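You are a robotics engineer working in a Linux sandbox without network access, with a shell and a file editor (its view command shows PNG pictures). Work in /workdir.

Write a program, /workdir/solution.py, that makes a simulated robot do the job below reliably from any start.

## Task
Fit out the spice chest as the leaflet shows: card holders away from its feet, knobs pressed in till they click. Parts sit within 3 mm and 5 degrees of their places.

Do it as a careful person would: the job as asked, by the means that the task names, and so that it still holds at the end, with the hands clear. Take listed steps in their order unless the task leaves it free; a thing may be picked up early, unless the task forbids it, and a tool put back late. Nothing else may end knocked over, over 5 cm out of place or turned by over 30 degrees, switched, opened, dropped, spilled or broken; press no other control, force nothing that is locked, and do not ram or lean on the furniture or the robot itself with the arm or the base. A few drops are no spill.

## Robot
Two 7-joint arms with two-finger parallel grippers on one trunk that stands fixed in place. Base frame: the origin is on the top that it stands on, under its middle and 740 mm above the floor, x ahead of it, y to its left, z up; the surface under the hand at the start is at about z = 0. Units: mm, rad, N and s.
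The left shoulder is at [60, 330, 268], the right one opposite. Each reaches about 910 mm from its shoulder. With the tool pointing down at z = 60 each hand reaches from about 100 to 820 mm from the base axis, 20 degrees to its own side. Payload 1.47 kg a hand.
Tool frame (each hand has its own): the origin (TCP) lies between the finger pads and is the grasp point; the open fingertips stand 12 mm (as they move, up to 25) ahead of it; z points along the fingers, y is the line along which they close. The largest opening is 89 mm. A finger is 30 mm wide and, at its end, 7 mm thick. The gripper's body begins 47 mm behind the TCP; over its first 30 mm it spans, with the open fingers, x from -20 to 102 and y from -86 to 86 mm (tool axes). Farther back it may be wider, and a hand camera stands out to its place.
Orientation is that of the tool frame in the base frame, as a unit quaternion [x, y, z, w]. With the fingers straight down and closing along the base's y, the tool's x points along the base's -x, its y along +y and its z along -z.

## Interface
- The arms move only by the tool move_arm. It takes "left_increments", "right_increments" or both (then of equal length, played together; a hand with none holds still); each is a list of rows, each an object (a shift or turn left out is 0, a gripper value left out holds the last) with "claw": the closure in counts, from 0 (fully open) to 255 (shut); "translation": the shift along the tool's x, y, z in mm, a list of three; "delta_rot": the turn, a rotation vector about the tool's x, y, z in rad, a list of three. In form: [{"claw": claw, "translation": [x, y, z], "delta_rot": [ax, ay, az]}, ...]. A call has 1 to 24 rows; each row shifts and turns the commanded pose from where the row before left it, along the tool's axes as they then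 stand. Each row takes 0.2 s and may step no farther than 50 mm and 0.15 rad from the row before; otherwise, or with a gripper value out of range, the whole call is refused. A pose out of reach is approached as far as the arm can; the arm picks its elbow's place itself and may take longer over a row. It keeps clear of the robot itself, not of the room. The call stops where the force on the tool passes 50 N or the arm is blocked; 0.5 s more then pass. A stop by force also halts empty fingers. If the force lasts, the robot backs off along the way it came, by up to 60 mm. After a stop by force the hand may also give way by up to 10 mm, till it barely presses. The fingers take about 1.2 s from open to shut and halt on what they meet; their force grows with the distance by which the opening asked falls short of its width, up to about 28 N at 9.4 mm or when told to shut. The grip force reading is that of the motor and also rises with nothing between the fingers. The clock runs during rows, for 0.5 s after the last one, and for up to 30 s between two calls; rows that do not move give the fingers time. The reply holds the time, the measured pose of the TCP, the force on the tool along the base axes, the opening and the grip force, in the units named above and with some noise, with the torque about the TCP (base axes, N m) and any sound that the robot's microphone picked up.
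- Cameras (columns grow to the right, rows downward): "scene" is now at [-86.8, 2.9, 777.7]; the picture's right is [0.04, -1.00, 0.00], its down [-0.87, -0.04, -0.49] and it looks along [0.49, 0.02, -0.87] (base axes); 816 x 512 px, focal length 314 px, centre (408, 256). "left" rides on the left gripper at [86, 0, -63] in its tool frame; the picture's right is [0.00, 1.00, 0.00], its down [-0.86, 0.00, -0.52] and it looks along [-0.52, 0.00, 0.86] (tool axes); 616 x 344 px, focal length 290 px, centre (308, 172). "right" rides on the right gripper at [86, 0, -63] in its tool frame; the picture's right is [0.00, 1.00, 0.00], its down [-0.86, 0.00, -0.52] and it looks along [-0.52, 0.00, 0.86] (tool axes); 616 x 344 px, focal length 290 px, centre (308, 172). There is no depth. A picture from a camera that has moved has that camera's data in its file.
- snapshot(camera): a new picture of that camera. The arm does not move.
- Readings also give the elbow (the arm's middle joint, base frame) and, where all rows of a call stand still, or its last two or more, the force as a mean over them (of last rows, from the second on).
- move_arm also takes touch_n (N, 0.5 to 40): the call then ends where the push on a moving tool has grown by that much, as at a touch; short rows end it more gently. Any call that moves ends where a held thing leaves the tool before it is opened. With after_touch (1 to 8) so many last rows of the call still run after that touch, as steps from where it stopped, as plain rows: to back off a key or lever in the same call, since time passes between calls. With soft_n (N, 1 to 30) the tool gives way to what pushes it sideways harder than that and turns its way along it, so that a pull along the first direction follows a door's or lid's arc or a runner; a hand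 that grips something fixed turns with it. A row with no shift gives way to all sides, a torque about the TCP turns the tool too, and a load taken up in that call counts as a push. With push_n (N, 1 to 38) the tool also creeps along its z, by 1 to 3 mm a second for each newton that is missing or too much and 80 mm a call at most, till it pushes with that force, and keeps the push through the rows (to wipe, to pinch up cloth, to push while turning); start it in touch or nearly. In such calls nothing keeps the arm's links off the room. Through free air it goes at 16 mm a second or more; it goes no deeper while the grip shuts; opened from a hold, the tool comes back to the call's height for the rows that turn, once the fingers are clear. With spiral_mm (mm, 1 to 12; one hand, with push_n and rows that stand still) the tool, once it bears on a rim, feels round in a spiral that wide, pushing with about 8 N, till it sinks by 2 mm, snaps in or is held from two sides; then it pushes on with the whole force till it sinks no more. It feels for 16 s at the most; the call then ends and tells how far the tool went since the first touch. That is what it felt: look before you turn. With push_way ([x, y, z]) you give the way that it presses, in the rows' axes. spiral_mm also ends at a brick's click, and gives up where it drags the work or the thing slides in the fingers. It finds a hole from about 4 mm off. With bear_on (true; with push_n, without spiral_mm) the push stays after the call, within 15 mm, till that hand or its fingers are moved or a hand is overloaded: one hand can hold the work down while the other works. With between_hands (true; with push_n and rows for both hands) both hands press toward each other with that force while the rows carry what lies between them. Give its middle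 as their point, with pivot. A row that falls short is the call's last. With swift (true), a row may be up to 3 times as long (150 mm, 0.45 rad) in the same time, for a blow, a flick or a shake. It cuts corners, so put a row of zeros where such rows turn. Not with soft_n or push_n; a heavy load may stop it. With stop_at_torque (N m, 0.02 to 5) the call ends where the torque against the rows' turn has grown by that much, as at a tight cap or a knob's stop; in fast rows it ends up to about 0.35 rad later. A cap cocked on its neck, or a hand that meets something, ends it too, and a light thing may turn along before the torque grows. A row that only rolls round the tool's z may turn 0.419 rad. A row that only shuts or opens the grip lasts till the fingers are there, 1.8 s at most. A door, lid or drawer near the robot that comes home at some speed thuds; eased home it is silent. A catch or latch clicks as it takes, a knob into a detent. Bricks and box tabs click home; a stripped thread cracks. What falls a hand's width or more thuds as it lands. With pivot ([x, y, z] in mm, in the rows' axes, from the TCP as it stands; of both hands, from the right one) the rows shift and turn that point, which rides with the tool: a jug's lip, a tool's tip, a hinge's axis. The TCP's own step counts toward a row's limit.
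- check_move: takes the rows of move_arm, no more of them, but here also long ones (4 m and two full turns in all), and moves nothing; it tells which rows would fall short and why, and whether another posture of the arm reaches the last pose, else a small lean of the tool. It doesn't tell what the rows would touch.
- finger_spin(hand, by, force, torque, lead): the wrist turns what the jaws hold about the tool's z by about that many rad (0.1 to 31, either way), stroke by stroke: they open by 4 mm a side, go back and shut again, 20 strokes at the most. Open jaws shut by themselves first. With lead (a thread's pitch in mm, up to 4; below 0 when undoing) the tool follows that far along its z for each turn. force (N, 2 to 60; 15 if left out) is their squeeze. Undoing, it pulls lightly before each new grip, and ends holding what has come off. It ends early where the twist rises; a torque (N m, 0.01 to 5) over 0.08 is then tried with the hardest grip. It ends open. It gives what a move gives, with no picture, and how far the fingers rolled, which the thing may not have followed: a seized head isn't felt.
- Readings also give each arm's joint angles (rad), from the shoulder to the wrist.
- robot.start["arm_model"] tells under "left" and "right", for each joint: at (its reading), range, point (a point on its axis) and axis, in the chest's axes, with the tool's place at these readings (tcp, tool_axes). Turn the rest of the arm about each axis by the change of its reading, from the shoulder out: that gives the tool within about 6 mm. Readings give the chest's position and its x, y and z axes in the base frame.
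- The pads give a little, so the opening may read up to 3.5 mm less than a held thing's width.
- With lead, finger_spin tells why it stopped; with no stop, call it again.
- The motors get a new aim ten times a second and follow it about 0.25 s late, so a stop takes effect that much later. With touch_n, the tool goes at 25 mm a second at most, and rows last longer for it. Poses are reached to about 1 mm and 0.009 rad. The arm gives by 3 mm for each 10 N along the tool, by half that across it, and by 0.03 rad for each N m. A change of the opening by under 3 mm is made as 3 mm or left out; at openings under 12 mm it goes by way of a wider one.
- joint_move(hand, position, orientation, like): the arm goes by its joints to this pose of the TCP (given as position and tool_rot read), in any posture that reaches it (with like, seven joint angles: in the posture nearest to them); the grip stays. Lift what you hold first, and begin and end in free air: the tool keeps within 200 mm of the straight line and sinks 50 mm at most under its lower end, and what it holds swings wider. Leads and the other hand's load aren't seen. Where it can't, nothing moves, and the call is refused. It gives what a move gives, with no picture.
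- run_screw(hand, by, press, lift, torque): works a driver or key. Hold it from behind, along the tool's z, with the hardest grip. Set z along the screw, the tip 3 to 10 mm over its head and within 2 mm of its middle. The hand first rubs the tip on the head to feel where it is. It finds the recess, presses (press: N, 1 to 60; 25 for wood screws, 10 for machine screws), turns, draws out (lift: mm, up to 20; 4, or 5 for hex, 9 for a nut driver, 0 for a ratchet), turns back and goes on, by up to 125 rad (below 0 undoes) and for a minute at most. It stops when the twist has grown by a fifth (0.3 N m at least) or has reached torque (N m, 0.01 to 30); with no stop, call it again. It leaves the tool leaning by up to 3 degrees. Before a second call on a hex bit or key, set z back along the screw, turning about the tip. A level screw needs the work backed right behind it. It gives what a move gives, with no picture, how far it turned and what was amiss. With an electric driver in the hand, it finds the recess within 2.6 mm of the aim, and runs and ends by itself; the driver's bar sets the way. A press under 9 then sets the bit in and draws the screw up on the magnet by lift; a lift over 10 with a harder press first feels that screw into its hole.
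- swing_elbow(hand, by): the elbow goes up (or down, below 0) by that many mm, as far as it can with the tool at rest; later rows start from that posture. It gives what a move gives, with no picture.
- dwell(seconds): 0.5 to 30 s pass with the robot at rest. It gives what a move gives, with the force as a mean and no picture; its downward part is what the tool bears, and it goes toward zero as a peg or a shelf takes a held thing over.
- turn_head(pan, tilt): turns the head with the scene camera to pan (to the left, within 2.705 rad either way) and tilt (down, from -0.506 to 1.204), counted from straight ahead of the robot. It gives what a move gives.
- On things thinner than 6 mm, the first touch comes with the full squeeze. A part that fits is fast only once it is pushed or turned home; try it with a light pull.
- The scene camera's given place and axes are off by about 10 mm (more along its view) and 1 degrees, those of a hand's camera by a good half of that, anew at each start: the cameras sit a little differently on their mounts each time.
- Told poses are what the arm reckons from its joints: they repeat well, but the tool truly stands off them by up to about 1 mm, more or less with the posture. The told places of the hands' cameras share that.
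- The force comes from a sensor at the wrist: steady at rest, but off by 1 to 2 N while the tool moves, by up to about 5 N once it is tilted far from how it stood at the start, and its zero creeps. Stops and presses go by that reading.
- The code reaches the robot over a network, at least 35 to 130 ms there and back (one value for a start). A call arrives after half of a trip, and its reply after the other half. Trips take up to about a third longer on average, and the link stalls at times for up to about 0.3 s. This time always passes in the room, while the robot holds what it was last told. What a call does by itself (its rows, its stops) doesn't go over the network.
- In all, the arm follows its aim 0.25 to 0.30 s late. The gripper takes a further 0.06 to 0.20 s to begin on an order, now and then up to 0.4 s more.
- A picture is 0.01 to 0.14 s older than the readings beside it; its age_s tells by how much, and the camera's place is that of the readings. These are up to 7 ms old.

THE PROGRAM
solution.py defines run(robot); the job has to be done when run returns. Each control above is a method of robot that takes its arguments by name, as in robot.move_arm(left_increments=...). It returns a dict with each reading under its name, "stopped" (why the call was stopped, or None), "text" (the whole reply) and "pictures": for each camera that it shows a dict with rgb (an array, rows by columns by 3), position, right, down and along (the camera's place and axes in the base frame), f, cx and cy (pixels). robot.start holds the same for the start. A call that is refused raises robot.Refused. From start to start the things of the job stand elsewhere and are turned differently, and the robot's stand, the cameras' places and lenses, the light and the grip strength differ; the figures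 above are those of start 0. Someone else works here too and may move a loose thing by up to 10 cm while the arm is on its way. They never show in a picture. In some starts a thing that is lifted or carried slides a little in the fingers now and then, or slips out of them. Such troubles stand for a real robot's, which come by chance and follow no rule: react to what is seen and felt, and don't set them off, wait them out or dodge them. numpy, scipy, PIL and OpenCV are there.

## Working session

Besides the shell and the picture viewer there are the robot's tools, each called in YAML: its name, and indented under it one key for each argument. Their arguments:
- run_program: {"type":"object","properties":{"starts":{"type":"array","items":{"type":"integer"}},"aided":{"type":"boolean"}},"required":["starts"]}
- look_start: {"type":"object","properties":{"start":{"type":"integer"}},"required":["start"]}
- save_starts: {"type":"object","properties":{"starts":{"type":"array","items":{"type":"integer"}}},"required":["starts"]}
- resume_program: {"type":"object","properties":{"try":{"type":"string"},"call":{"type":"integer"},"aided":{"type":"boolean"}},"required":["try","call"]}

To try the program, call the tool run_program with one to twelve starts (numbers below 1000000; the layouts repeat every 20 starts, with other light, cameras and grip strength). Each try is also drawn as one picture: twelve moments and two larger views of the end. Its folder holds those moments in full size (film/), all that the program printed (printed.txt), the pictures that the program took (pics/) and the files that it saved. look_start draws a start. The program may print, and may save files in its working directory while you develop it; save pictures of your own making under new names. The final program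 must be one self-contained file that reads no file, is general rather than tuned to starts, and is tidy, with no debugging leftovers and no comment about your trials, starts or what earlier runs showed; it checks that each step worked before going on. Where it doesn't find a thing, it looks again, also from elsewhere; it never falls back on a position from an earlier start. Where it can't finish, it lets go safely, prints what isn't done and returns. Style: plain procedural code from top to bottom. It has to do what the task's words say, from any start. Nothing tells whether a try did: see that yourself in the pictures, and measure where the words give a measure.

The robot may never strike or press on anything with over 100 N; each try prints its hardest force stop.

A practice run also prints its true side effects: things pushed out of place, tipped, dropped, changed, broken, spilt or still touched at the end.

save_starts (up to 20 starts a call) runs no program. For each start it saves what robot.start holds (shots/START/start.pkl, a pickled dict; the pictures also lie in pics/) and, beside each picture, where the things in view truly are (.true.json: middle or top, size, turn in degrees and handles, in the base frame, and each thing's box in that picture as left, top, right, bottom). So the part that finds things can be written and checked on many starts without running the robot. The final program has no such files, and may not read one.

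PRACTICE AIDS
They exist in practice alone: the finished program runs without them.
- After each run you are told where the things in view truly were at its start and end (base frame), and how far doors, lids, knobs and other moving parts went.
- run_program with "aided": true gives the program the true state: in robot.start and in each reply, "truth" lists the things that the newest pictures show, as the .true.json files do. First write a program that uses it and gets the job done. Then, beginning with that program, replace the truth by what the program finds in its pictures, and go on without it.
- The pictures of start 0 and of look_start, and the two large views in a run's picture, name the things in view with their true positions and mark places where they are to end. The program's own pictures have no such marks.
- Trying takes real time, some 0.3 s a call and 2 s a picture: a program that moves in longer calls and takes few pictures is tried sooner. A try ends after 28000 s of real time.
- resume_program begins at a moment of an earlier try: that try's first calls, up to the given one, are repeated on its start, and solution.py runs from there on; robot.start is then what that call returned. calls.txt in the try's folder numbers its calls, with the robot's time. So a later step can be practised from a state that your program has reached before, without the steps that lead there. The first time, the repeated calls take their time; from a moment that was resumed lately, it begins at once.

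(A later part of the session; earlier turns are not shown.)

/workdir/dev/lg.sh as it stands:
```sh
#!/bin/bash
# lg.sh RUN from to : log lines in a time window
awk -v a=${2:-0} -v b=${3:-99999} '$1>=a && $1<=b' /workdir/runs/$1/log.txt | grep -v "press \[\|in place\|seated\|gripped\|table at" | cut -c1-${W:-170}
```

run_program:
  starts: [2,11,13,5,7,17,19,14,15,16]

```text
start 2: the program ran to its end; ended at 1414 s after 849 calls; force stops 0; side effects: none; picture: runs/025_start2/film.png
truly, at the start (base frame, mm): long divider middle [135.0, 145.0, 43.0], turned 0.0 degrees; short divider middle [135.0, 15.0, 43.0], turned 0.0 degrees; short divider middle [135.0, 80.0, 43.0], turned 0.0 degrees; deep drawer middle [526.0, -139.0, 37.0], turned -158.0 degrees; deep drawer middle [599.0, -30.0, 37.0], turned 88.0 degrees; deep drawer middle [847.0, 216.0, 37.0], turned -87.0 degrees; shallow drawer middle [683.0, 316.0, 37.0], turned 11.0 degrees; shallow drawer middle [785.0, -86.0, 37.0], turned -4.0 degrees; shallow drawer middle [760.0, 16.0, 37.0], turned 133.0 degrees; turned knob middle [390.0, 167.0, 8.0], turned -86.0 degrees; turned knob middle [561.0, 186.0, 8.0], turned 169.0 degrees; turned knob middle [762.0, 163.0, 8.0], turned 18.0 degrees; turned knob middle [291.0, 198.0, 8.0], turned 153.0 degrees; turned knob middle [677.0, 126.0, 8.0], turned 66.0 degrees; turned knob middle [842.0, 124.0, 8.0], turned 84.0 degrees; leaflet middle [394.0, 341.0, 133.0], turned 2.0 degrees
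truly, at the end (base frame, mm): long divider middle [400.0, 48.0, 42.0], turned 0.0 degrees; short divider middle [370.0, 40.0, 42.0], turned 90.0 degrees; short divider middle [430.0, 39.0, 42.0], turned 90.0 degrees; deep drawer middle [340.0, 14.0, 42.0], turned 0.0 degrees; deep drawer middle [460.0, 14.0, 42.0], turned 0.0 degrees; deep drawer middle [399.0, 13.0, 42.0], turned 0.0 degrees; shallow drawer middle [460.0, 74.0, 42.0], turned 0.0 degrees; shallow drawer middle [340.0, 74.0, 42.0], turned 0.0 degrees; shallow drawer middle [399.0, 73.0, 42.0], turned 0.0 degrees; turned knob middle [460.0, 10.0, 86.0], turned -107.0 degrees; turned knob middle [399.0, 69.0, 86.0], turned -165.0 degrees; turned knob middle [460.0, 70.0, 86.0], turned -75.0 degrees; turned knob middle [399.0, 9.0, 86.0], turned -165.0 degrees; turned knob middle [340.0, 70.0, 86.0], turned -167.0 degrees; turned knob middle [340.0, 10.0, 86.0], turned -68.0 degrees
Trying again: the deep drawer is no longer where it was.
Trying again: the knob slipped out of the fingers.
Trying again: the fingers did not get hold of the knob.
The chest is fitted out.

start 11: the program ran to its end; ended at 1767 s after 940 calls; force stops 0; side effects: none; picture: runs/025_start11/film.png
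truly, at the start (base frame, mm): long divider middle [135.0, 145.0, 43.0], turned 0.0 degrees; short divider middle [135.0, 15.0, 43.0], turned 0.0 degrees; short divider middle [135.0, 80.0, 43.0], turned 0.0 degrees; deep drawer middle [395.0, -166.0, 37.0], turned 109.0 degrees; deep drawer middle [768.0, 364.0, 37.0], turned 162.0 degrees; deep drawer middle [747.0, -57.0, 37.0], turned 14.0 degrees; shallow drawer middle [558.0, -100.0, 37.0], turned 19.0 degrees; shallow drawer middle [839.0, 116.0, 37.0], turned -56.0 degrees; shallow drawer middle [568.0, -17.0, 37.0], turned 55.0 degrees; turned knob middle [410.0, -76.0, 8.0], turned -160.0 degrees; turned knob middle [551.0, 104.0, 8.0], turned -154.0 degrees; turned knob middle [583.0, 191.0, 8.0], turned 41.0 degrees; turned knob middle [811.0, 210.0, 8.0], turned -45.0 degrees; turned knob middle [683.0, 285.0, 8.0], turned 122.0 degrees; turned knob middle [398.0, 186.0, 8.0], turned 174.0 degrees; leaflet middle [366.0, 333.0, 133.0], turned 3.0 degrees
truly, at the end (base frame, mm): long divider middle [400.0, 48.0, 42.0], turned 0.0 degrees; short divider middle [370.0, 40.0, 42.0], turned 90.0 degrees; short divider middle [430.0, 40.0, 42.0], turned 90.0 degrees; deep drawer middle [340.0, 14.0, 42.0], turned 0.0 degrees; deep drawer middle [460.0, 14.0, 42.0], turned 0.0 degrees; deep drawer middle [400.0, 14.0, 42.0], turned 0.0 degrees; shallow drawer middle [340.0, 74.0, 42.0], turned 0.0 degrees; shallow drawer middle [400.0, 74.0, 42.0], turned 0.0 degrees; shallow drawer middle [460.0, 74.0, 42.0], turned 0.0 degrees; turned knob middle [340.0, 70.0, 86.0], turned -163.0 degrees; turned knob middle [460.0, 70.0, 86.0], turned -103.0 degrees; turned knob middle [400.0, 10.0, 86.0], turned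 -165.0 degrees; turned knob middle [460.0, 10.0, 86.0], turned -134.0 degrees; turned knob middle [400.0, 70.0, 86.0], turned -137.0 degrees; turned knob middle [340.0, 10.0, 86.0], turned -165.0 degrees
The chest is fitted out.

start 13: the program ran to its end; ended at 1042 s after 677 calls; force stops 0; side effects: none; picture: runs/025_start13/film.png
truly, at the start (base frame, mm): long divider middle [714.0, 297.0, 43.0], turned -135.0 degrees; short divider middle [622.0, 389.0, 43.0], turned -135.0 degrees; short divider middle [668.0, 343.0, 43.0], turned -135.0 degrees; deep drawer middle [301.0, 79.0, 37.0], turned -131.0 degrees; deep drawer middle [247.0, 18.0, 37.0], turned -136.0 degrees; deep drawer middle [120.0, 7.0, 37.0], turned -127.0 degrees; shallow drawer middle [236.0, 207.0, 37.0], turned -46.0 degrees; shallow drawer middle [302.0, -52.0, 37.0], turned -135.0 degrees; shallow drawer middle [374.0, -275.0, 37.0], turned -54.0 degrees; turned knob middle [213.0, -140.0, 8.0], turned -40.0 degrees; turned knob middle [465.0, -173.0, 8.0], turned -108.0 degrees; turned knob middle [417.0, -31.0, 8.0], turned -144.0 degrees; turned knob middle [344.0, -20.0, 8.0], turned -39.0 degrees; turned knob middle [277.0, -103.0, 8.0], turned -45.0 degrees; turned knob middle [366.0, 43.0, 8.0], turned -49.0 degrees; spice chest middle [451.0, 185.0, 42.0], turned -135.0 degrees
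truly, at the end (base frame, mm): long divider middle [458.0, 179.0, 42.0], turned -135.0 degrees; short divider middle [473.0, 205.0, 42.0], turned -45.0 degrees; short divider middle [431.0, 164.0, 42.0], turned -45.0 degrees; deep drawer middle [476.0, 245.0, 42.0], turned -135.0 degrees; deep drawer middle [434.0, 203.0, 42.0], turned -135.0 degrees; deep drawer middle [391.0, 160.0, 42.0], turned -135.0 degrees; shallow drawer middle [434.0, 119.0, 42.0], turned -135.0 degrees; shallow drawer middle [519.0, 203.0, 42.0], turned -135.0 degrees; shallow drawer middle [477.0, 160.0, 42.0], turned -135.0 degrees; turned knob middle [516.0, 206.0, 86.0], turned -179.0 degrees; turned knob middle [389.0, 163.0, 86.0], turned 90.0 degrees; turned knob middle [473.0, 248.0, 86.0], turned -179.0 degrees; turned knob middle [431.0, 122.0, 86.0], turned -120.0 degrees; turned knob middle [474.0, 163.0, 86.0], turned 60.0 degrees; turned knob middle [431.0, 206.0, 86.0], turned 31.0 degrees
The chest is fitted out.

start 5: the program ran to its end; ended at 1502 s after 929 calls; force stops 0; side effects: none; picture: runs/025_start5/film.png
truly, at the start (base frame, mm): long divider middle [643.0, 297.0, 43.0], turned -135.0 degrees; short divider middle [552.0, 389.0, 43.0], turned -135.0 degrees; short divider middle [598.0, 343.0, 43.0], turned -135.0 degrees; deep drawer middle [140.0, 142.0, 37.0], turned 108.0 degrees; deep drawer middle [137.0, -33.0, 37.0], turned 131.0 degrees; deep drawer middle [278.0, -3.0, 37.0], turned 146.0 degrees; shallow drawer middle [174.0, -109.0, 37.0], turned 142.0 degrees; shallow drawer middle [80.0, -227.0, 37.0], turned 150.0 degrees; shallow drawer middle [380.0, -241.0, 37.0], turned -132.0 degrees; turned knob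 middle [213.0, -161.0, 8.0], turned 170.0 degrees; turned knob middle [404.0, -139.0, 8.0], turned -104.0 degrees; turned knob middle [206.0, 73.0, 8.0], turned 72.0 degrees; turned knob middle [354.0, -149.0, 8.0], turned 12.0 degrees; turned knob middle [62.0, -130.0, 8.0], turned 112.0 degrees; turned knob middle [358.0, 14.0, 8.0], turned -9.0 degrees; spice chest middle [380.0, 185.0, 42.0], turned -135.0 degrees
truly, at the end (base frame, mm): long divider middle [388.0, 178.0, 42.0], turned -135.0 degrees; short divider middle [403.0, 205.0, 42.0], turned -45.0 degrees; short divider middle [361.0, 163.0, 42.0], turned -45.0 degrees; deep drawer middle [322.0, 160.0, 42.0], turned -135.0 degrees; deep drawer middle [364.0, 202.0, 42.0], turned -135.0 degrees; deep drawer middle [406.0, 244.0, 42.0], turned -135.0 degrees; shallow drawer middle [406.0, 160.0, 42.0], turned -135.0 degrees; shallow drawer middle [364.0, 117.0, 42.0], turned -135.0 degrees; shallow drawer middle [449.0, 202.0, 42.0], turned -135.0 degrees; turned knob middle [319.0, 163.0, 86.0], turned -91.0 degrees; turned knob middle [403.0, 163.0, 86.0], turned 122.0 degrees; turned knob middle [361.0, 205.0, 86.0], turned 61.0 degrees; turned knob middle [361.0, 120.0, 86.0], turned 120.0 degrees; turned knob middle [446.0, 205.0, 86.0], turned 179.0 degrees; turned knob middle [404.0, 247.0, 86.0], turned 178.0 degrees
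Trying again: the right arm cannot swing there.
Trying again: the right arm cannot swing there.
Trying again: the knob has slid too far in the fingers.
Trying again: no way to handle the knob where it lies.
Trying again: the knob has slid too far in the fingers.
The chest is fitted out.

start 7: the program ran to its end; ended at 1273 s after 759 calls; force stops 0; side effects: none; picture: runs/025_start7/film.png
truly, at the start (base frame, mm): long divider middle [135.0, 145.0, 43.0], turned 0.0 degrees; short divider middle [135.0, 15.0, 43.0], turned 0.0 degrees; short divider middle [135.0, 80.0, 43.0], turned 0.0 degrees; deep drawer middle [586.0, 8.0, 37.0], turned 25.0 degrees; deep drawer middle [568.0, -146.0, 37.0], turned -157.0 degrees; deep drawer middle [832.0, -85.0, 37.0], turned -62.0 degrees; shallow drawer middle [677.0, 332.0, 37.0], turned 7.0 degrees; shallow drawer middle [565.0, 110.0, 37.0], turned 105.0 degrees; shallow drawer middle [716.0, 8.0, 37.0], turned -33.0 degrees; turned knob middle [514.0, -74.0, 8.0], turned -71.0 degrees; turned knob middle [811.0, 203.0, 8.0], turned -140.0 degrees; turned knob middle [763.0, 246.0, 8.0], turned 78.0 degrees; turned knob middle [649.0, 105.0, 8.0], turned -65.0 degrees; turned knob middle [826.0, 159.0, 8.0], turned 103.0 degrees; turned knob middle [538.0, 187.0, 8.0], turned 175.0 degrees; leaflet middle [360.0, 326.0, 133.0], turned -2.0 degrees
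truly, at the end (base frame, mm): long divider middle [400.0, 48.0, 42.0], turned 0.0 degrees; short divider middle [370.0, 40.0, 42.0], turned 90.0 degrees; short divider middle [430.0, 40.0, 42.0], turned 90.0 degrees; deep drawer middle [340.0, 14.0, 42.0], turned 0.0 degrees; deep drawer middle [400.0, 14.0, 42.0], turned 0.0 degrees; deep drawer middle [460.0, 14.0, 42.0], turned 0.0 degrees; shallow drawer middle [460.0, 74.0, 42.0], turned 0.0 degrees; shallow drawer middle [401.0, 74.0, 42.0], turned 0.0 degrees; shallow drawer middle [341.0, 74.0, 42.0], turned 0.0 degrees; turned knob middle [400.0, 10.0, 86.0], turned 164.0 degrees; turned knob middle [340.0, 10.0, 86.0], turned -136.0 degrees; turned knob middle [460.0, 70.0, 86.0], turned -104.0 degrees; turned knob middle [401.0, 70.0, 86.0], turned 168.0 degrees; turned knob middle [460.0, 10.0, 86.0], turned -166.0 degrees; turned knob middle [341.0, 70.0, 86.0], turned -166.0 degrees
The chest is fitted out.

start 17: the program ran to its end; ended at 1349 s after 820 calls; force stops 0; side effects: none; picture: runs/025_start17/film.png
truly, at the start (base frame, mm): long divider middle [135.0, 145.0, 43.0], turned 0.0 degrees; short divider middle [135.0, 15.0, 43.0], turned 0.0 degrees; short divider middle [135.0, 80.0, 43.0], turned 0.0 degrees; deep drawer middle [606.0, -143.0, 37.0], turned -78.0 degrees; deep drawer middle [623.0, -36.0, 37.0], turned 10.0 degrees; deep drawer middle [823.0, 234.0, 37.0], turned 137.0 degrees; shallow drawer middle [592.0, 110.0, 37.0], turned -99.0 degrees; shallow drawer middle [664.0, 367.0, 37.0], turned 158.0 degrees; shallow drawer middle [675.0, 102.0, 37.0], turned -150.0 degrees; turned knob middle [641.0, 292.0, 8.0], turned -17.0 degrees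; turned knob middle [798.0, 90.0, 8.0], turned -44.0 degrees; turned knob middle [692.0, -47.0, 8.0], turned 57.0 degrees; turned knob middle [742.0, 105.0, 8.0], turned 99.0 degrees; turned knob middle [770.0, 16.0, 8.0], turned 3.0 degrees; turned knob middle [517.0, 152.0, 8.0], turned 16.0 degrees; leaflet middle [373.0, 336.0, 133.0], turned 8.0 degrees
truly, at the end (base frame, mm): long divider middle [400.0, 48.0, 42.0], turned 0.0 degrees; short divider middle [370.0, 40.0, 42.0], turned 90.0 degrees; short divider middle [430.0, 40.0, 42.0], turned 90.0 degrees; deep drawer middle [340.0, 14.0, 42.0], turned 0.0 degrees; deep drawer middle [400.0, 14.0, 42.0], turned 0.0 degrees; deep drawer middle [460.0, 14.0, 42.0], turned 0.0 degrees; shallow drawer middle [340.0, 74.0, 42.0], turned 0.0 degrees; shallow drawer middle [460.0, 73.0, 42.0], turned 0.0 degrees; shallow drawer middle [400.0, 74.0, 42.0], turned 0.0 degrees; turned knob middle [460.0, 69.0, 86.0], turned -76.0 degrees; turned knob middle [340.0, 10.0, 86.0], turned -170.0 degrees; turned knob middle [460.0, 10.0, 86.0], turned -104.0 degrees; turned knob middle [340.0, 70.0, 86.0], turned -132.0 degrees; turned knob middle [400.0, 70.0, 86.0], turned -135.0 degrees; turned knob middle [400.0, 10.0, 86.0], turned 165.0 degrees
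Trying again: the shallow drawer does not go in.
Trying again: the knob slipped out of the fingers.
The chest is fitted out.

start 19: the program ran to its end; ended at 1639 s after 1038 calls; force stops 0; side effects: none; picture: runs/025_start19/film.png
truly, at the start (base frame, mm): long divider middle [714.0, 297.0, 43.0], turned -135.0 degrees; short divider middle [622.0, 389.0, 43.0], turned -135.0 degrees; short divider middle [668.0, 343.0, 43.0], turned -135.0 degrees; deep drawer middle [180.0, 249.0, 37.0], turned 164.0 degrees; deep drawer middle [196.0, 3.0, 37.0], turned -59.0 degrees; deep drawer middle [95.0, -138.0, 37.0], turned -32.0 degrees; shallow drawer middle [618.0, 162.0, 37.0], turned 58.0 degrees; shallow drawer middle [402.0, 12.0, 37.0], turned -121.0 degrees; shallow drawer middle [247.0, -100.0, 37.0], turned 160.0 degrees; turned knob middle [298.0, 43.0, 8.0], turned 65.0 degrees; turned knob middle [287.0, -227.0, 8.0], turned -166.0 degrees; turned knob middle [379.0, -239.0, 8.0], turned 11.0 degrees; turned knob middle [282.0, 182.0, 8.0], turned 149.0 degrees; turned knob middle [337.0, -50.0, 8.0], turned -65.0 degrees; turned knob middle [313.0, -196.0, 8.0], turned -97.0 degrees; spice chest middle [451.0, 185.0, 42.0], turned -135.0 degrees
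truly, at the end (base frame, mm): long divider middle [458.0, 177.0, 42.0], turned -135.0 degrees; short divider middle [474.0, 204.0, 42.0], turned -45.0 degrees; short divider middle [431.0, 162.0, 42.0], turned -45.0 degrees; deep drawer middle [392.0, 158.0, 42.0], turned -135.0 degrees; deep drawer middle [434.0, 201.0, 42.0], turned -135.0 degrees; deep drawer middle [476.0, 243.0, 42.0], turned -135.0 degrees; shallow drawer middle [519.0, 201.0, 42.0], turned -135.0 degrees; shallow drawer middle [434.0, 116.0, 42.0], turned -135.0 degrees; shallow drawer middle [477.0, 159.0, 42.0], turned -135.0 degrees; turned knob middle [474.0, 162.0, 86.0], turned 119.0 degrees; turned knob middle [431.0, 203.0, 86.0], turned 60.0 degrees; turned knob middle [517.0, 203.0, 86.0], turned 151.0 degrees; turned knob middle [431.0, 119.0, 86.0], turned 153.0 degrees; turned knob middle [473.0, 246.0, 86.0], turned 61.0 degrees; turned knob middle [389.0, 161.0, 86.0], turned 121.0 degrees
Trying again: the deep drawer is no longer where it was.
Trying again: the knob does not go in.
Trying again: no free way for the arm.
Trying again: the knob does not go in.
The chest is fitted out.

start 14: the program ran to its end; ended at 2223 s after 885 calls; force stops 0; side effects: none; picture: runs/025_start14/film.png
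truly, at the start (base frame, mm): long divider middle [714.0, 297.0, 43.0], turned -135.0 degrees; short divider middle [622.0, 389.0, 43.0], turned -135.0 degrees; short divider middle [668.0, 343.0, 43.0], turned -135.0 degrees; deep drawer middle [305.0, 55.0, 37.0], turned -132.0 degrees; deep drawer middle [240.0, 142.0, 37.0], turned 150.0 degrees; deep drawer middle [209.0, -102.0, 37.0], turned 148.0 degrees; shallow drawer middle [424.0, -19.0, 37.0], turned -115.0 degrees; shallow drawer middle [415.0, -283.0, 37.0], turned 25.0 degrees; shallow drawer middle [298.0, -60.0, 37.0], turned 75.0 degrees; turned knob middle [254.0, -9.0, 8.0], turned -177.0 degrees; turned knob middle [210.0, 19.0, 8.0], turned 125.0 degrees; turned knob middle [496.0, 73.0, 8.0], turned -27.0 degrees; turned knob middle [340.0, -202.0, 8.0], turned -92.0 degrees; turned knob middle [346.0, -254.0, 8.0], turned 27.0 degrees; turned knob middle [276.0, -147.0, 8.0], turned 30.0 degrees; spice chest middle [451.0, 185.0, 42.0], turned -135.0 degrees
truly, at the end (base frame, mm): long divider middle [458.0, 178.0, 42.0], turned -135.0 degrees; short divider middle [474.0, 205.0, 42.0], turned -45.0 degrees; short divider middle [431.0, 163.0, 42.0], turned -45.0 degrees; deep drawer middle [392.0, 160.0, 42.0], turned -135.0 degrees; deep drawer middle [477.0, 244.0, 42.0], turned -135.0 degrees; deep drawer middle [434.0, 202.0, 42.0], turned -135.0 degrees; shallow drawer middle [477.0, 160.0, 42.0], turned -135.0 degrees; shallow drawer middle [434.0, 117.0, 42.0], turned -135.0 degrees; shallow drawer middle [519.0, 202.0, 42.0], turned -135.0 degrees; turned knob middle [431.0, 205.0, 86.0], turned -180.0 degrees; turned knob middle [474.0, 247.0, 86.0], turned 60.0 degrees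; turned knob middle [496.0, 73.0, 8.0], turned -27.0 degrees; turned knob middle [516.0, 205.0, 86.0], turned 29.0 degrees; turned knob middle [474.0, 162.0, 86.0], turned 31.0 degrees; turned knob middle [389.0, 162.0, 86.0], turned 59.0 degrees
Trying again: the shallow drawer is no longer where it was.
Trying again: no free way for the arm.
Trying again: no free way for the arm.
Trying again: no free way for the arm.
Trying again: no free way for the arm.
Trying again: no free way for the arm.
Trying again: no free way for the arm.
Trying again: no free way for the arm.
Trying again: no free way for the arm.
Trying again: no free way for the arm.
Trying again: no free way for the arm.
Trying again: no free way for the arm.
Trying again: no free way for the arm.
Trying again: no free way for the arm.
Trying again: no free way for the arm.
Stopped, because no knob could be brought into its place. Not fitted: knob.

start 15: the program ran to its end; ended at 1140 s after 739 calls; force stops 0; side effects: none; picture: runs/025_start15/film.png
truly, at the start (base frame, mm): long divider middle [714.0, 297.0, 43.0], turned -135.0 degrees; short divider middle [622.0, 389.0, 43.0], turned -135.0 degrees; short divider middle [668.0, 343.0, 43.0], turned -135.0 degrees; deep drawer middle [322.0, 77.0, 37.0], turned -141.0 degrees; deep drawer middle [264.0, -43.0, 37.0], turned 33.0 degrees; deep drawer middle [154.0, 215.0, 37.0], turned -96.0 degrees; shallow drawer middle [358.0, 9.0, 37.0], turned -139.0 degrees; shallow drawer middle [509.0, -149.0, 37.0], turned 70.0 degrees; shallow drawer middle [326.0, -258.0, 37.0], turned -145.0 degrees; turned knob middle [441.0, 21.0, 8.0], turned -64.0 degrees; turned knob middle [161.0, -160.0, 8.0], turned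 -69.0 degrees; turned knob middle [221.0, -99.0, 8.0], turned 28.0 degrees; turned knob middle [218.0, -172.0, 8.0], turned -73.0 degrees; turned knob middle [307.0, -186.0, 8.0], turned -87.0 degrees; turned knob middle [462.0, -21.0, 8.0], turned -56.0 degrees; spice chest middle [451.0, 185.0, 42.0], turned -135.0 degrees
truly, at the end (base frame, mm): long divider middle [457.0, 179.0, 42.0], turned -135.0 degrees; short divider middle [473.0, 206.0, 42.0], turned -45.0 degrees; short divider middle [431.0, 163.0, 42.0], turned -45.0 degrees; deep drawer middle [476.0, 245.0, 42.0], turned -135.0 degrees; deep drawer middle [433.0, 203.0, 42.0], turned -135.0 degrees; deep drawer middle [391.0, 160.0, 42.0], turned -135.0 degrees; shallow drawer middle [434.0, 118.0, 42.0], turned -135.0 degrees; shallow drawer middle [476.0, 160.0, 42.0], turned -135.0 degrees; shallow drawer middle [518.0, 204.0, 42.0], turned -135.0 degrees; turned knob middle [474.0, 163.0, 86.0], turned 120.0 degrees; turned knob middle [473.0, 248.0, 86.0], turned 150.0 degrees; turned knob middle [432.0, 121.0, 86.0], turned -151.0 degrees; turned knob middle [388.0, 163.0, 86.0], turned 60.0 degrees; turned knob middle [516.0, 206.0, 86.0], turned 31.0 degrees; turned knob middle [431.0, 206.0, 86.0], turned 150.0 degrees
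Trying again: the short divider slipped out of the fingers.
The chest is fitted out.

start 16: the program ran to its end; ended at 1227 s after 768 calls; force stops 0; side effects: none; picture: runs/025_start16/film.png
truly, at the start (base frame, mm): long divider middle [135.0, 145.0, 43.0], turned 0.0 degrees; short divider middle [135.0, 15.0, 43.0], turned 0.0 degrees; short divider middle [135.0, 80.0, 43.0], turned 0.0 degrees; deep drawer middle [533.0, -157.0, 37.0], turned 61.0 degrees; deep drawer middle [841.0, 229.0, 37.0], turned 105.0 degrees; deep drawer middle [680.0, -72.0, 37.0], turned 161.0 degrees; shallow drawer middle [538.0, 169.0, 37.0], turned -12.0 degrees; shallow drawer middle [650.0, 59.0, 37.0], turned -163.0 degrees; shallow drawer middle [563.0, 34.0, 37.0], turned 16.0 degrees; turned knob middle [644.0, 279.0, 8.0], turned 136.0 degrees; turned knob middle [777.0, 20.0, 8.0], turned 117.0 degrees; turned knob middle [859.0, 104.0, 8.0], turned 61.0 degrees; turned knob middle [302.0, 180.0, 8.0], turned 55.0 degrees; turned knob middle [437.0, 153.0, 8.0], turned -4.0 degrees; turned knob middle [580.0, 99.0, 8.0], turned 89.0 degrees; leaflet middle [363.0, 328.0, 133.0], turned -2.0 degrees
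truly, at the end (base frame, mm): long divider middle [400.0, 48.0, 42.0], turned 0.0 degrees; short divider middle [370.0, 40.0, 42.0], turned 90.0 degrees; short divider middle [430.0, 40.0, 42.0], turned 90.0 degrees; deep drawer middle [400.0, 15.0, 42.0], turned 0.0 degrees; deep drawer middle [340.0, 14.0, 42.0], turned 0.0 degrees; deep drawer middle [460.0, 15.0, 42.0], turned 0.0 degrees; shallow drawer middle [341.0, 74.0, 42.0], turned 0.0 degrees; shallow drawer middle [400.0, 74.0, 42.0], turned 0.0 degrees; shallow drawer middle [460.0, 74.0, 42.0], turned 0.0 degrees; turned knob middle [400.0, 11.0, 86.0], turned 166.0 degrees; turned knob middle [340.0, 10.0, 86.0], turned 166.0 degrees; turned knob middle [460.0, 70.0, 86.0], turned -104.0 degrees; turned knob middle [400.0, 70.0, 86.0], turned -134.0 degrees; turned knob middle [460.0, 11.0, 86.0], turned -73.0 degrees; turned knob middle [341.0, 70.0, 86.0], turned -133.0 degrees
The chest is fitted out.
```

```bash
cd /workdir; grep -n "TROUBLE\|refused\|posture off\|view failed\|STOP" runs/025_*/log.txt | cut -c10-220 | awk -F: '{c[$1]++; if (c[$1]<=14) print}'
```

```text
start14/log.txt:136: 537.4 TROUBLE the shallow drawer is no longer where it was
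start14/log.txt:262:1001.1    view failed
start14/log.txt:266:1030.6    refused [ 1.47 -0.69  1.02  2.81  0.29  1.45  2.55] [ 1.51 -1.27  1.17  2.31  0.24  2.14  1.53]
start14/log.txt:267:1030.6 TROUBLE no free way for the arm
start14/log.txt:268:1040.2    refused [ 1.52 -0.8   0.91  2.76  0.24  1.61  2.5 ] [ 1.54 -1.34  1.1   2.28  0.21  2.24  1.5 ]
start14/log.txt:269:1047.1    posture off [ 0.16  0.51  0.   -0.22  3.05 -3.5  -2.89] [ 1.47 -1.48  0.1   2.33 -0.31  1.85  1.47]
start14/log.txt:298:1222.3    view failed
start14/log.txt:299:1222.3    view failed
start14/log.txt:302:1263.5    view failed
start14/log.txt:303:1263.5    view failed
start14/log.txt:304:1263.5    view failed
start14/log.txt:305:1263.5    view failed
start14/log.txt:306:1263.5    view failed
start14/log.txt:307:1263.5    view failed
start15/log.txt:57: 207.3    STOP: stopped in row 4 (left hand): the held thing left the tool; the commanded pose is now the measured one
start15/log.txt:58: 207.3 TROUBLE the short divider slipped out of the fingers
start17/log.txt:182: 696.0 TROUBLE the shallow drawer does not go in
start17/log.txt:252: 969.1    STOP: stopped in row 3 (left hand): the held thing left the tool; the commanded pose is now the measured one
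start17/log.txt:253: 969.1 TROUBLE the knob slipped out of the fingers
start19/log.txt:107: 430.1 TROUBLE the deep drawer is no longer where it was
start19/log.txt:114: 495.7    refused [ 0.6  -1.07 -0.25  2.17 -0.15  2.01 -1.29] [ 1.2  -1.35 -0.5   2.84 -0.3   1.91 -2.57]
start19/log.txt:115: 495.7    refused [ 0.6  -1.07 -0.25  2.17 -0.15  2.01 -1.29] [ 1.2  -1.35 -0.5   2.84 -0.3   1.91 -2.57]
start19/log.txt:116: 496.9    refused [ 0.75 -1.04 -0.31  2.3  -0.22  2.   -1.52] [ 1.2  -1.35 -0.5   2.84 -0.3   1.91 -2.57]
start19/log.txt:117: 498.1    refused [ 0.77 -1.18 -0.36  2.46 -0.23  1.98 -1.75] [ 1.2  -1.35 -0.5   2.84 -0.3   1.91 -2.57]
start19/log.txt:118: 499.6    refused [ 1.09 -1.34 -0.43  2.72 -0.3   1.95 -2.31] [ 1.2  -1.35 -0.5   2.84 -0.3   1.91 -2.57]
start19/log.txt:119: 499.6    view failed
start19/log.txt:120: 503.2    posture off [-1.59  0.06  0.06 -0.03  0.68  0.14 -1.28] [ 0.64 -1.62 -0.06  2.57 -0.26  1.78 -0.56]
start19/log.txt:121: 506.0    refused [-0.73 -1.47  0.18  2.57  0.39  1.94 -0.15] [-0.61 -1.4   0.37  2.59  0.39  2.01  1.45]
start19/log.txt:122: 506.0    refused [-0.73 -1.47  0.18  2.57  0.39  1.94 -0.15] [-0.41 -1.36  0.43  2.74  0.41  1.96  2.04]
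start19/log.txt:123: 506.0    refused [-0.73 -1.47  0.18  2.57  0.39  1.94 -0.15] [-0.56 -1.31  0.35  2.71  0.31  2.02  1.91]
start19/log.txt:124: 506.0    refused [-0.73 -1.47  0.18  2.57  0.39  1.94 -0.15] [-0.61 -1.29  0.33  2.69  0.46  1.93  1.75]
start19/log.txt:125: 506.0    view failed
start19/log.txt:358:1325.1 TROUBLE the knob does not go in
start2/log.txt:83: 320.1 TROUBLE the deep drawer is no longer where it was
start2/log.txt:194: 809.2    STOP: stopped (left hand): the held thing left the tool; the commanded pose is now the measured one
start2/log.txt:196: 809.2 TROUBLE the knob slipped out of the fingers
start2/log.txt:286:1125.1 TROUBLE the fingers did not get hold of the knob
start5/log.txt:109: 428.0    refused [ 0.73 -0.86  0.35  2.53  0.22  1.79  0.93] [ 0.07 -0.84  1.    2.62  0.37  1.88  2.64]
start5/log.txt:110: 428.0    refused [ 0.73 -0.86  0.35  2.53  0.22  1.79  0.93] [ 0.07 -0.84  1.    2.62  0.37  1.88  2.64]
start5/log.txt:111: 429.3    refused [ 0.61 -0.78  0.47  2.56  0.21  1.81  1.19] [ 0.07 -0.84  1.    2.62  0.37  1.88  2.64]
start5/log.txt:112: 429.3    refused [ 0.61 -0.78  0.47  2.56  0.21  1.81  1.19] [ 0.38 -0.86  0.6   2.59  0.26  1.84  1.61]
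start5/log.txt:113: 429.3    refused [ 0.61 -0.78  0.47  2.56  0.21  1.81  1.19] [ 0.27 -0.87  0.86  2.6   0.29  1.88  2.2 ]
start5/log.txt:114: 429.3 TROUBLE the right arm cannot swing there
start5/log.txt:249: 984.1    refused [-0.05 -0.78  0.33  2.16  0.28  1.95  1.07] [ 0.31 -1.31  0.99  2.76  0.82  1.76  2.64]
start5/log.txt:250: 984.1    refused [-0.05 -0.78  0.33  2.16  0.28  1.95  1.07] [ 0.31 -1.31  0.99  2.76  0.82  1.76  2.64]
start5/log.txt:251: 985.3    refused [ 0.05 -0.79  0.43  2.29  0.33  1.92  1.32] [ 0.31 -1.31  0.99  2.76  0.82  1.76  2.64]
start5/log.txt:252: 986.7    refused [ 0.03 -0.98  0.57  2.43  0.46  1.89  1.72] [ 0.31 -1.31  0.99  2.76  0.82  1.76  2.64]
start5/log.txt:253: 988.1    refused [ 0.28 -1.24  0.77  2.65  0.65  1.81  2.21] [ 0.31 -1.31  0.99  2.76  0.82  1.76  2.64]
start5/log.txt:254: 988.1 TROUBLE the right arm cannot swing there
start5/log.txt:263:1021.1 TROUBLE the knob has slid too far in the fingers
start5/log.txt:268:1063.6 TROUBLE no way to handle the knob where it lies
```

```bash
cd /workdir && grep -n "DONE" runs/025_start14/log.txt | tail -1; t=$(grep "DONE" runs/025_start14/log.txt | tail -1 | awk '{print $1}'); W=220 dev/lg.sh 025_start14 $t 99999 | head -20
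```

```text
261: 997.0 DONE knob
 997.0 DONE knob
1001.1    view failed
1020.5 inspect knob -> knob 0.52 [ 36.06 250.73   6.85] [-0.97  0.    0.24] -133
1024.9 inspect knob -> knob 0.60 [ 35.5  250.89   6.85] [-0.97  0.    0.24] -126
1030.6 inspect knob -> knob 0.51 [ 35.5  250.89   6.85] [-0.97  0.    0.24] -126
1030.6    refused [ 1.47 -0.69  1.02  2.81  0.29  1.45  2.55] [ 1.51 -1.27  1.17  2.31  0.24  2.14  1.53]
1030.6 TROUBLE no free way for the arm
1040.2    refused [ 1.52 -0.8   0.91  2.76  0.24  1.61  2.5 ] [ 1.54 -1.34  1.1   2.28  0.21  2.24  1.5 ]
1047.1    posture off [ 0.16  0.51  0.   -0.22  3.05 -3.5  -2.89] [ 1.47 -1.48  0.1   2.33 -0.31  1.85  1.47]
1057.2    part? knob 0.55 [1005.   322.5   10. ] [1009.2   339.16    6.85] [-0.97  0.    0.24]
1068.4    part? knob 0.69 [ 30. 255.  10.] [ 45.39 262.17   6.85] [-0.97 -0.    0.24]
1068.4    part? knob 0.60 [1055.   272.5   10. ] [1057.55  275.93    6.85] [-0.97  0.    0.24]
1068.4    part? knob 0.75 [515. 165.  90.] [510.73 172.26  86.85] [-0.97  0.    0.24]
1068.4    part? knob 0.74 [480.  127.5  90. ] [487.67 139.21  86.85] [-0.97 -0.    0.24]
1068.4    part? knob 0.74 [540.  187.5  90. ] [551.97 186.28  86.85] [-0.97  0.    0.24]
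1068.4    part? knob 0.74 [465.  282.5  90. ] [478.17 280.87  86.85] [-0.97 -0.    0.24]
1068.4    part? knob 0.67 [427.5 172.5  90. ] [418.73 179.47  86.85] [-0.97  0.    0.24]
1068.4    part? knob 0.72 [482.5 190.   90. ] [458.42 171.54  86.85] [-0.97 -0.    0.24]
1068.4    part? knob 0.70 [467.5 212.5  90. ] [487.   219.61  86.85] [-0.97  0.    0.24]
1068.4    part? knob 0.64 [482.5 205.   90. ] [497.8  186.71  86.85] [-0.97  0.    0.24]
```

```bash
cd /workdir && W=150 dev/lg.sh 025_start14 1069 1400 | head -40; grep "part? knob" runs/025_start14/log.txt | head -12 | cut -c1-130; cat dev/v.py
```

```text
1102.2 inspect knob -> knob 0.72 [519.39 149.86  86.85] [-0.97 -0.    0.24] 49
1116.9 inspect knob -> knob 0.63 [539.75 185.25  86.85] [-0.97 -0.    0.24] -142
1131.6 inspect knob -> knob 0.63 [538.73 180.81  86.85] [-0.97 -0.    0.24] -125
1137.8 inspect knob -> knob 0.60 [462.14 281.12  86.85] [-0.97 -0.    0.24] -59
1145.8 inspect knob -> knob 0.59 [468.43 288.58  86.85] [-0.97 -0.    0.24] -129
1153.3 inspect knob -> knob 0.40 [475.82 297.64  86.85] [-0.97  0.    0.24] 154
1160.2 inspect knob -> knob 0.75 [456.95 106.67  86.85] [-0.97 -0.    0.24] 57
1174.1 inspect knob -> knob 0.61 [456.95 106.67  86.85] [-0.97 -0.    0.24] 57
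1186.5 inspect knob -> knob 0.56 [456.95 106.67  86.85] [-0.97 -0.    0.24] 57
1193.7 inspect knob -> knob 0.67 [553.91 194.11  86.85] [-0.97 -0.    0.24] -134
1201.8 inspect knob -> knob 0.66 [558.54 198.02  86.85] [-0.97  0.    0.24] -131
1210.2 inspect knob -> knob 0.63 [553.91 194.11  86.85] [-0.97 -0.    0.24] -134
1216.0 inspect knob -> knob 0.54 [479.8  149.43  86.85] [-0.97 -0.    0.24] 86
1222.3 inspect knob -> knob 0.52 [452.21 218.45  86.85] [-0.97 -0.    0.24] -60
1222.3    view failed
1222.3    view failed
1256.5 inspect knob -> knob 0.56 [ 35.61 249.2    6.85] [-0.97  0.    0.24] -139
1263.5 inspect knob -> knob 0.52 [ 23.06 258.86   6.85] [-0.97 -0.    0.24] -66
1263.5    view failed
1263.5    view failed
1263.5    view failed
1263.5    view failed
1263.5    view failed
1263.5    view failed
1263.5    view failed
1263.5    view failed
1263.5    view failed
1263.5    view failed
1263.5    view failed
1263.5    view failed
1263.5    view failed
1263.5    view failed
1263.5    view failed
1263.5    view failed
1263.5 PLAN knob left False 8.96 [534.54 224.79  86.85] [-0.97 -0.    0.24] -> [243.21  11.76   6.85] [-0.97  0.    0.24] lean 45 width 29.78
1263.5 TROUBLE no free way for the arm
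1294.7    refused [ 1.52 -0.81  0.91  2.76  0.25  1.61  2.49] [ 1.54 -1.35  1.09  2.28  0.21  2.24  1.5 ]
1294.7    refused [ 1.52 -0.81  0.91  2.76  0.25  1.61  2.49] [ 1.47 -1.49  0.1   2.34 -0.31  1.85  1.47]
1297.9    posture off [ 0.56  0.16 -0.04  0.02 -0.21 -0.08  0.44] [ 1.08 -1.18  0.33  1.97  0.27  2.05  1.82]
1303.2    part? knob 0.70 [ 30. 255.  10.] [ 43.94 262.3    6.85] [-0.97 -0.    0.24]
 611.5    part? knob 0.70 [ 30. 255.  10.] [ 44.68 262.18   6.85] [-0.97 -0.    0.24]
 611.5    part? knob 0.90 [ 337.5 -202.5   10. ] [ 345.87 -210.22    6.85] [-0.97 -0.    0.24]
 611.5    part? knob 0.86 [ 275.  -152.5   10. ] [ 276.43 -142.63    6.85] [-0.97 -0.    0.24]
 611.5    part? knob 0.91 [ 345.  -262.5   10. ] [ 348.4  -251.65    6.85] [-0.97 -0.    0.24]
 611.5    part? knob 0.91 [207.5  12.5  10. ] [210.23  24.27   6.85] [-0.97  0.    0.24]
 611.5    part? knob 0.91 [255.  -12.5  10. ] [249.14  -6.15   6.85] [-0.97 -0.    0.24]
 611.5    part? knob 0.55 [1007.5  320.    10. ] [1007.22  338.48    6.85] [-0.97 -0.    0.24]
 679.7    part? knob 0.72 [ 25.  242.5  10. ] [ 20.29 256.04   6.85] [-0.97 -0.    0.24]
1057.2    part? knob 0.55 [1005.   322.5   10. ] [1009.2   339.16    6.85] [-0.97  0.    0.24]
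1068.4    part? knob 0.69 [ 30. 255.  10.] [ 45.39 262.17   6.85] [-0.97 -0.    0.24]
1068.4    part? knob 0.60 [1055.   272.5   10. ] [1057.55  275.93    6.85] [-0.97  0.    0.24]
1068.4    part? knob 0.75 [515. 165.  90.] [510.73 172.26  86.85] [-0.97  0.    0.24]
# v.py run idx... : overlays of the state after each picture
exec(open('/workdir/dev/off.py').read())
L=snaps(sys.argv[1]); ims=[]
if len(sys.argv)<3: print([(i,s['cam'][0],round(s['reply']['clock'])) for i,s in enumerate(L)]); sys.exit()
for a in sys.argv[2:]:
    raw=a.endswith('r'); i=int(a.rstrip('r')); p=load(L[i]); 
    for t in THINGS:
        if t['hand'] and not raw: measure_held([p],t)
    ims.append(overlay(p,[] if raw else [t for t in THINGS if t['kind'] not in('leaflet','back board','clutter')],1.5 if p['camera']!='scene' else 1.13))
mont(ims,'/workdir/pics/a.png',1,2)
```

```bash
cd /workdir && grep -i "refus" runs/025_*/calls.txt | cut -c1-330 | head -8; head -c 600 runs/025_start5/calls.txt; grep -c refused runs/025_*/log.txt; W=200 dev/lg.sh 025_start5 400 470; W=200 dev/lg.sh 025_start5 960 1130
```

```text
1 3.6 s joint_move
2 7.2 s joint_move
3 8.3 s turn_head
4 8.4 s snapshot
5 13.4 s joint_move
6 13.5 s snapshot
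7 18.0 s joint_move
8 18.1 s snapshot
9 22.6 s joint_move
10 22.7 s snapshot
11 28.9 s joint_move
12 32.1 s joint_move
13 32.2 s snapshot
14 38.0 s joint_move
15 40.1 s joint_move
16 41.7 s joint_move
17 44.1 s joint_move
18 44.2 s snapshot
19 49.7 s joint_move
20 49.7 s snapshot
21 53.5 s joint_move
22 53.5 s snapshot
23 58.0 s joint_move
24 61.6 s joint_move
25 61.7 s snapshot
26 65.1 s joint_move
27 67.4 s joint_move
28 68.5 s turn_head
29 68.5 s snapshot
30 74.6 s joint_move
31 74runs/025_start11/log.txt:0
runs/025_start13/log.txt:0
runs/025_start14/log.txt:4
runs/025_start15/log.txt:0
runs/025_start16/log.txt:0
runs/025_start17/log.txt:0
runs/025_start19/log.txt:9
runs/025_start2/log.txt:0
runs/025_start5/log.txt:10
runs/025_start7/log.txt:0
 403.2    touch 0.42 True
 407.9 DONE deep drawer
 420.1 inspect shallow drawer -> shallow drawer 0.85 [  80.58 -227.     74.  ] [-0.  0.  1.] 150
 420.1 PLAN shallow drawer right False 6.22 [  80.58 -227.     74.  ] [-0.  0.  1.] -> [250.   0.  74.] [0. 0. 1.] lean 45 width 53.00
 428.0    refused [ 0.73 -0.86  0.35  2.53  0.22  1.79  0.93] [ 0.07 -0.84  1.    2.62  0.37  1.88  2.64]
 428.0    refused [ 0.73 -0.86  0.35  2.53  0.22  1.79  0.93] [ 0.07 -0.84  1.    2.62  0.37  1.88  2.64]
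 429.3    refused [ 0.61 -0.78  0.47  2.56  0.21  1.81  1.19] [ 0.07 -0.84  1.    2.62  0.37  1.88  2.64]
 429.3    refused [ 0.61 -0.78  0.47  2.56  0.21  1.81  1.19] [ 0.38 -0.86  0.6   2.59  0.26  1.84  1.61]
 429.3    refused [ 0.61 -0.78  0.47  2.56  0.21  1.81  1.19] [ 0.27 -0.87  0.86  2.6   0.29  1.88  2.2 ]
 429.3 TROUBLE the right arm cannot swing there
 437.6 inspect shallow drawer -> shallow drawer 0.93 [ 380.41 -242.25   74.  ] [-0. -0.  1.] -132
 437.6 PLAN shallow drawer right True 0.53 [ 380.41 -242.25   74.  ] [-0. -0.  1.] -> [449.28 201.76  80.  ] [ 0. -0.  1.] lean 0 width 53.00
 443.6    before grip shallow drawer 0.91 1.00 [-0.02  0.71  1.43] 0.59
 457.0    chest 0.86 [-0.13 -0.49  1.05] [-0.04  0.03  0.05]
 457.0    held shallow drawer 0.81 0.98 [-0.07 -0.05 -0.34] [ 0.24  0.31 -0.01]
 457.0    room 4.13 short 18.68
 464.4    peck 0 at -0.10 [0.  0.6 1.9] False
 961.5 DONE knob
 973.7 inspect knob -> knob 0.89 [  65.05 -123.56    6.85] [-0.97  0.    0.24] -116
 973.7 PLAN knob right False 7.09 [  65.05 -123.56    6.85] [-0.97  0.    0.24] -> [188.24   6.79   6.85] [-0.97  0.    0.24] lean 15 width 19.00
 984.1    refused [-0.05 -0.78  0.33  2.16  0.28  1.95  1.07] [ 0.31 -1.31  0.99  2.76  0.82  1.76  2.64]
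 984.1    refused [-0.05 -0.78  0.33  2.16  0.28  1.95  1.07] [ 0.31 -1.31  0.99  2.76  0.82  1.76  2.64]
 985.3    refused [ 0.05 -0.79  0.43  2.29  0.33  1.92  1.32] [ 0.31 -1.31  0.99  2.76  0.82  1.76  2.64]
 986.7    refused [ 0.03 -0.98  0.57  2.43  0.46  1.89  1.72] [ 0.31 -1.31  0.99  2.76  0.82  1.76  2.64]
 988.1    refused [ 0.28 -1.24  0.77  2.65  0.65  1.81  2.21] [ 0.31 -1.31  0.99  2.76  0.82  1.76  2.64]
 988.1 TROUBLE the right arm cannot swing there
 997.7 inspect knob -> knob 0.85 [ 209.4  -154.68    6.85] [-0.97  0.    0.24] -58
 997.7 PLAN knob left True 5.75 [ 209.4  -154.68    6.85] [-0.97  0.    0.24] -> [446.45 204.59  80.  ] [ 0. -0.  1.] lean 38 width 19.00
1006.5    before grip knob 0.89 1.00 [-0.06 -0.88 -0.14] 0.51
1021.1    chest 0.87 [ 0.9  -1.08 -0.18] [ 0.   -0.02 -0.16]
1021.1    held knob 0.61 0.75 [-5.   -0.18  5.61] [ 0.03 19.02 -0.01]
1021.1    room 4.70 short 7.23
1021.1 TROUBLE the knob has slid too far in the fingers
1034.4    put down at 0.70
1049.9 inspect knob -> knob 0.78 [ 357.27 -143.39    6.85] [-0.97 -0.    0.24] -118
1056.0 inspect knob -> knob 0.75 [ 357.27 -143.39    6.85] [-0.97 -0.    0.24] -118
1063.6 inspect knob -> knob 0.72 [ 357.27 -143.39    6.85] [-0.97 -0.    0.24] -118
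1063.6 TROUBLE no way to handle the knob where it lies
1073.2    part? knob 0.58 [1000.   272.5   10. ] [1026.9   273.54    6.85] [-0.97 -0.    0.24]
1073.2    part? knob 0.56 [547.5 250.   10. ] [530.4  260.37   6.85] [-0.97  0.    0.24]
1089.1 inspect knob -> knob 0.62 [ 349.4  -156.16   22.  ] [-0.  0. -1.] 8
1096.3 inspect knob -> knob 0.62 [ 349.4  -156.16   22.  ] [-0.  0. -1.] 8
1106.6 inspect knob -> knob 0.61 [ 349.4  -156.16   22.  ] [-0.  0. -1.] 8
1118.8 inspect knob -> knob 0.89 [  65.11 -123.68    6.85] [-0.97 -0.    0.24] -116
1118.8 PLAN knob right False 7.21 [  65.11 -123.68    6.85] [-0.97 -0.    0.24] -> [188.24 106.79   6.85] [-0.97  0.    0.24] lean 15 width 19.00
```

```bash
cd /workdir && python3 dev/v.py 025_start14 | tr -d ' ' | grep -o "([0-9]*,'.',10[0-9][0-9])" | tr '\n' ' '
```

```text
(82,'s',1001) (83,'l',1020) (84,'l',1025) (85,'l',1031) (86,'s',1057) (87,'s',1068) 
```

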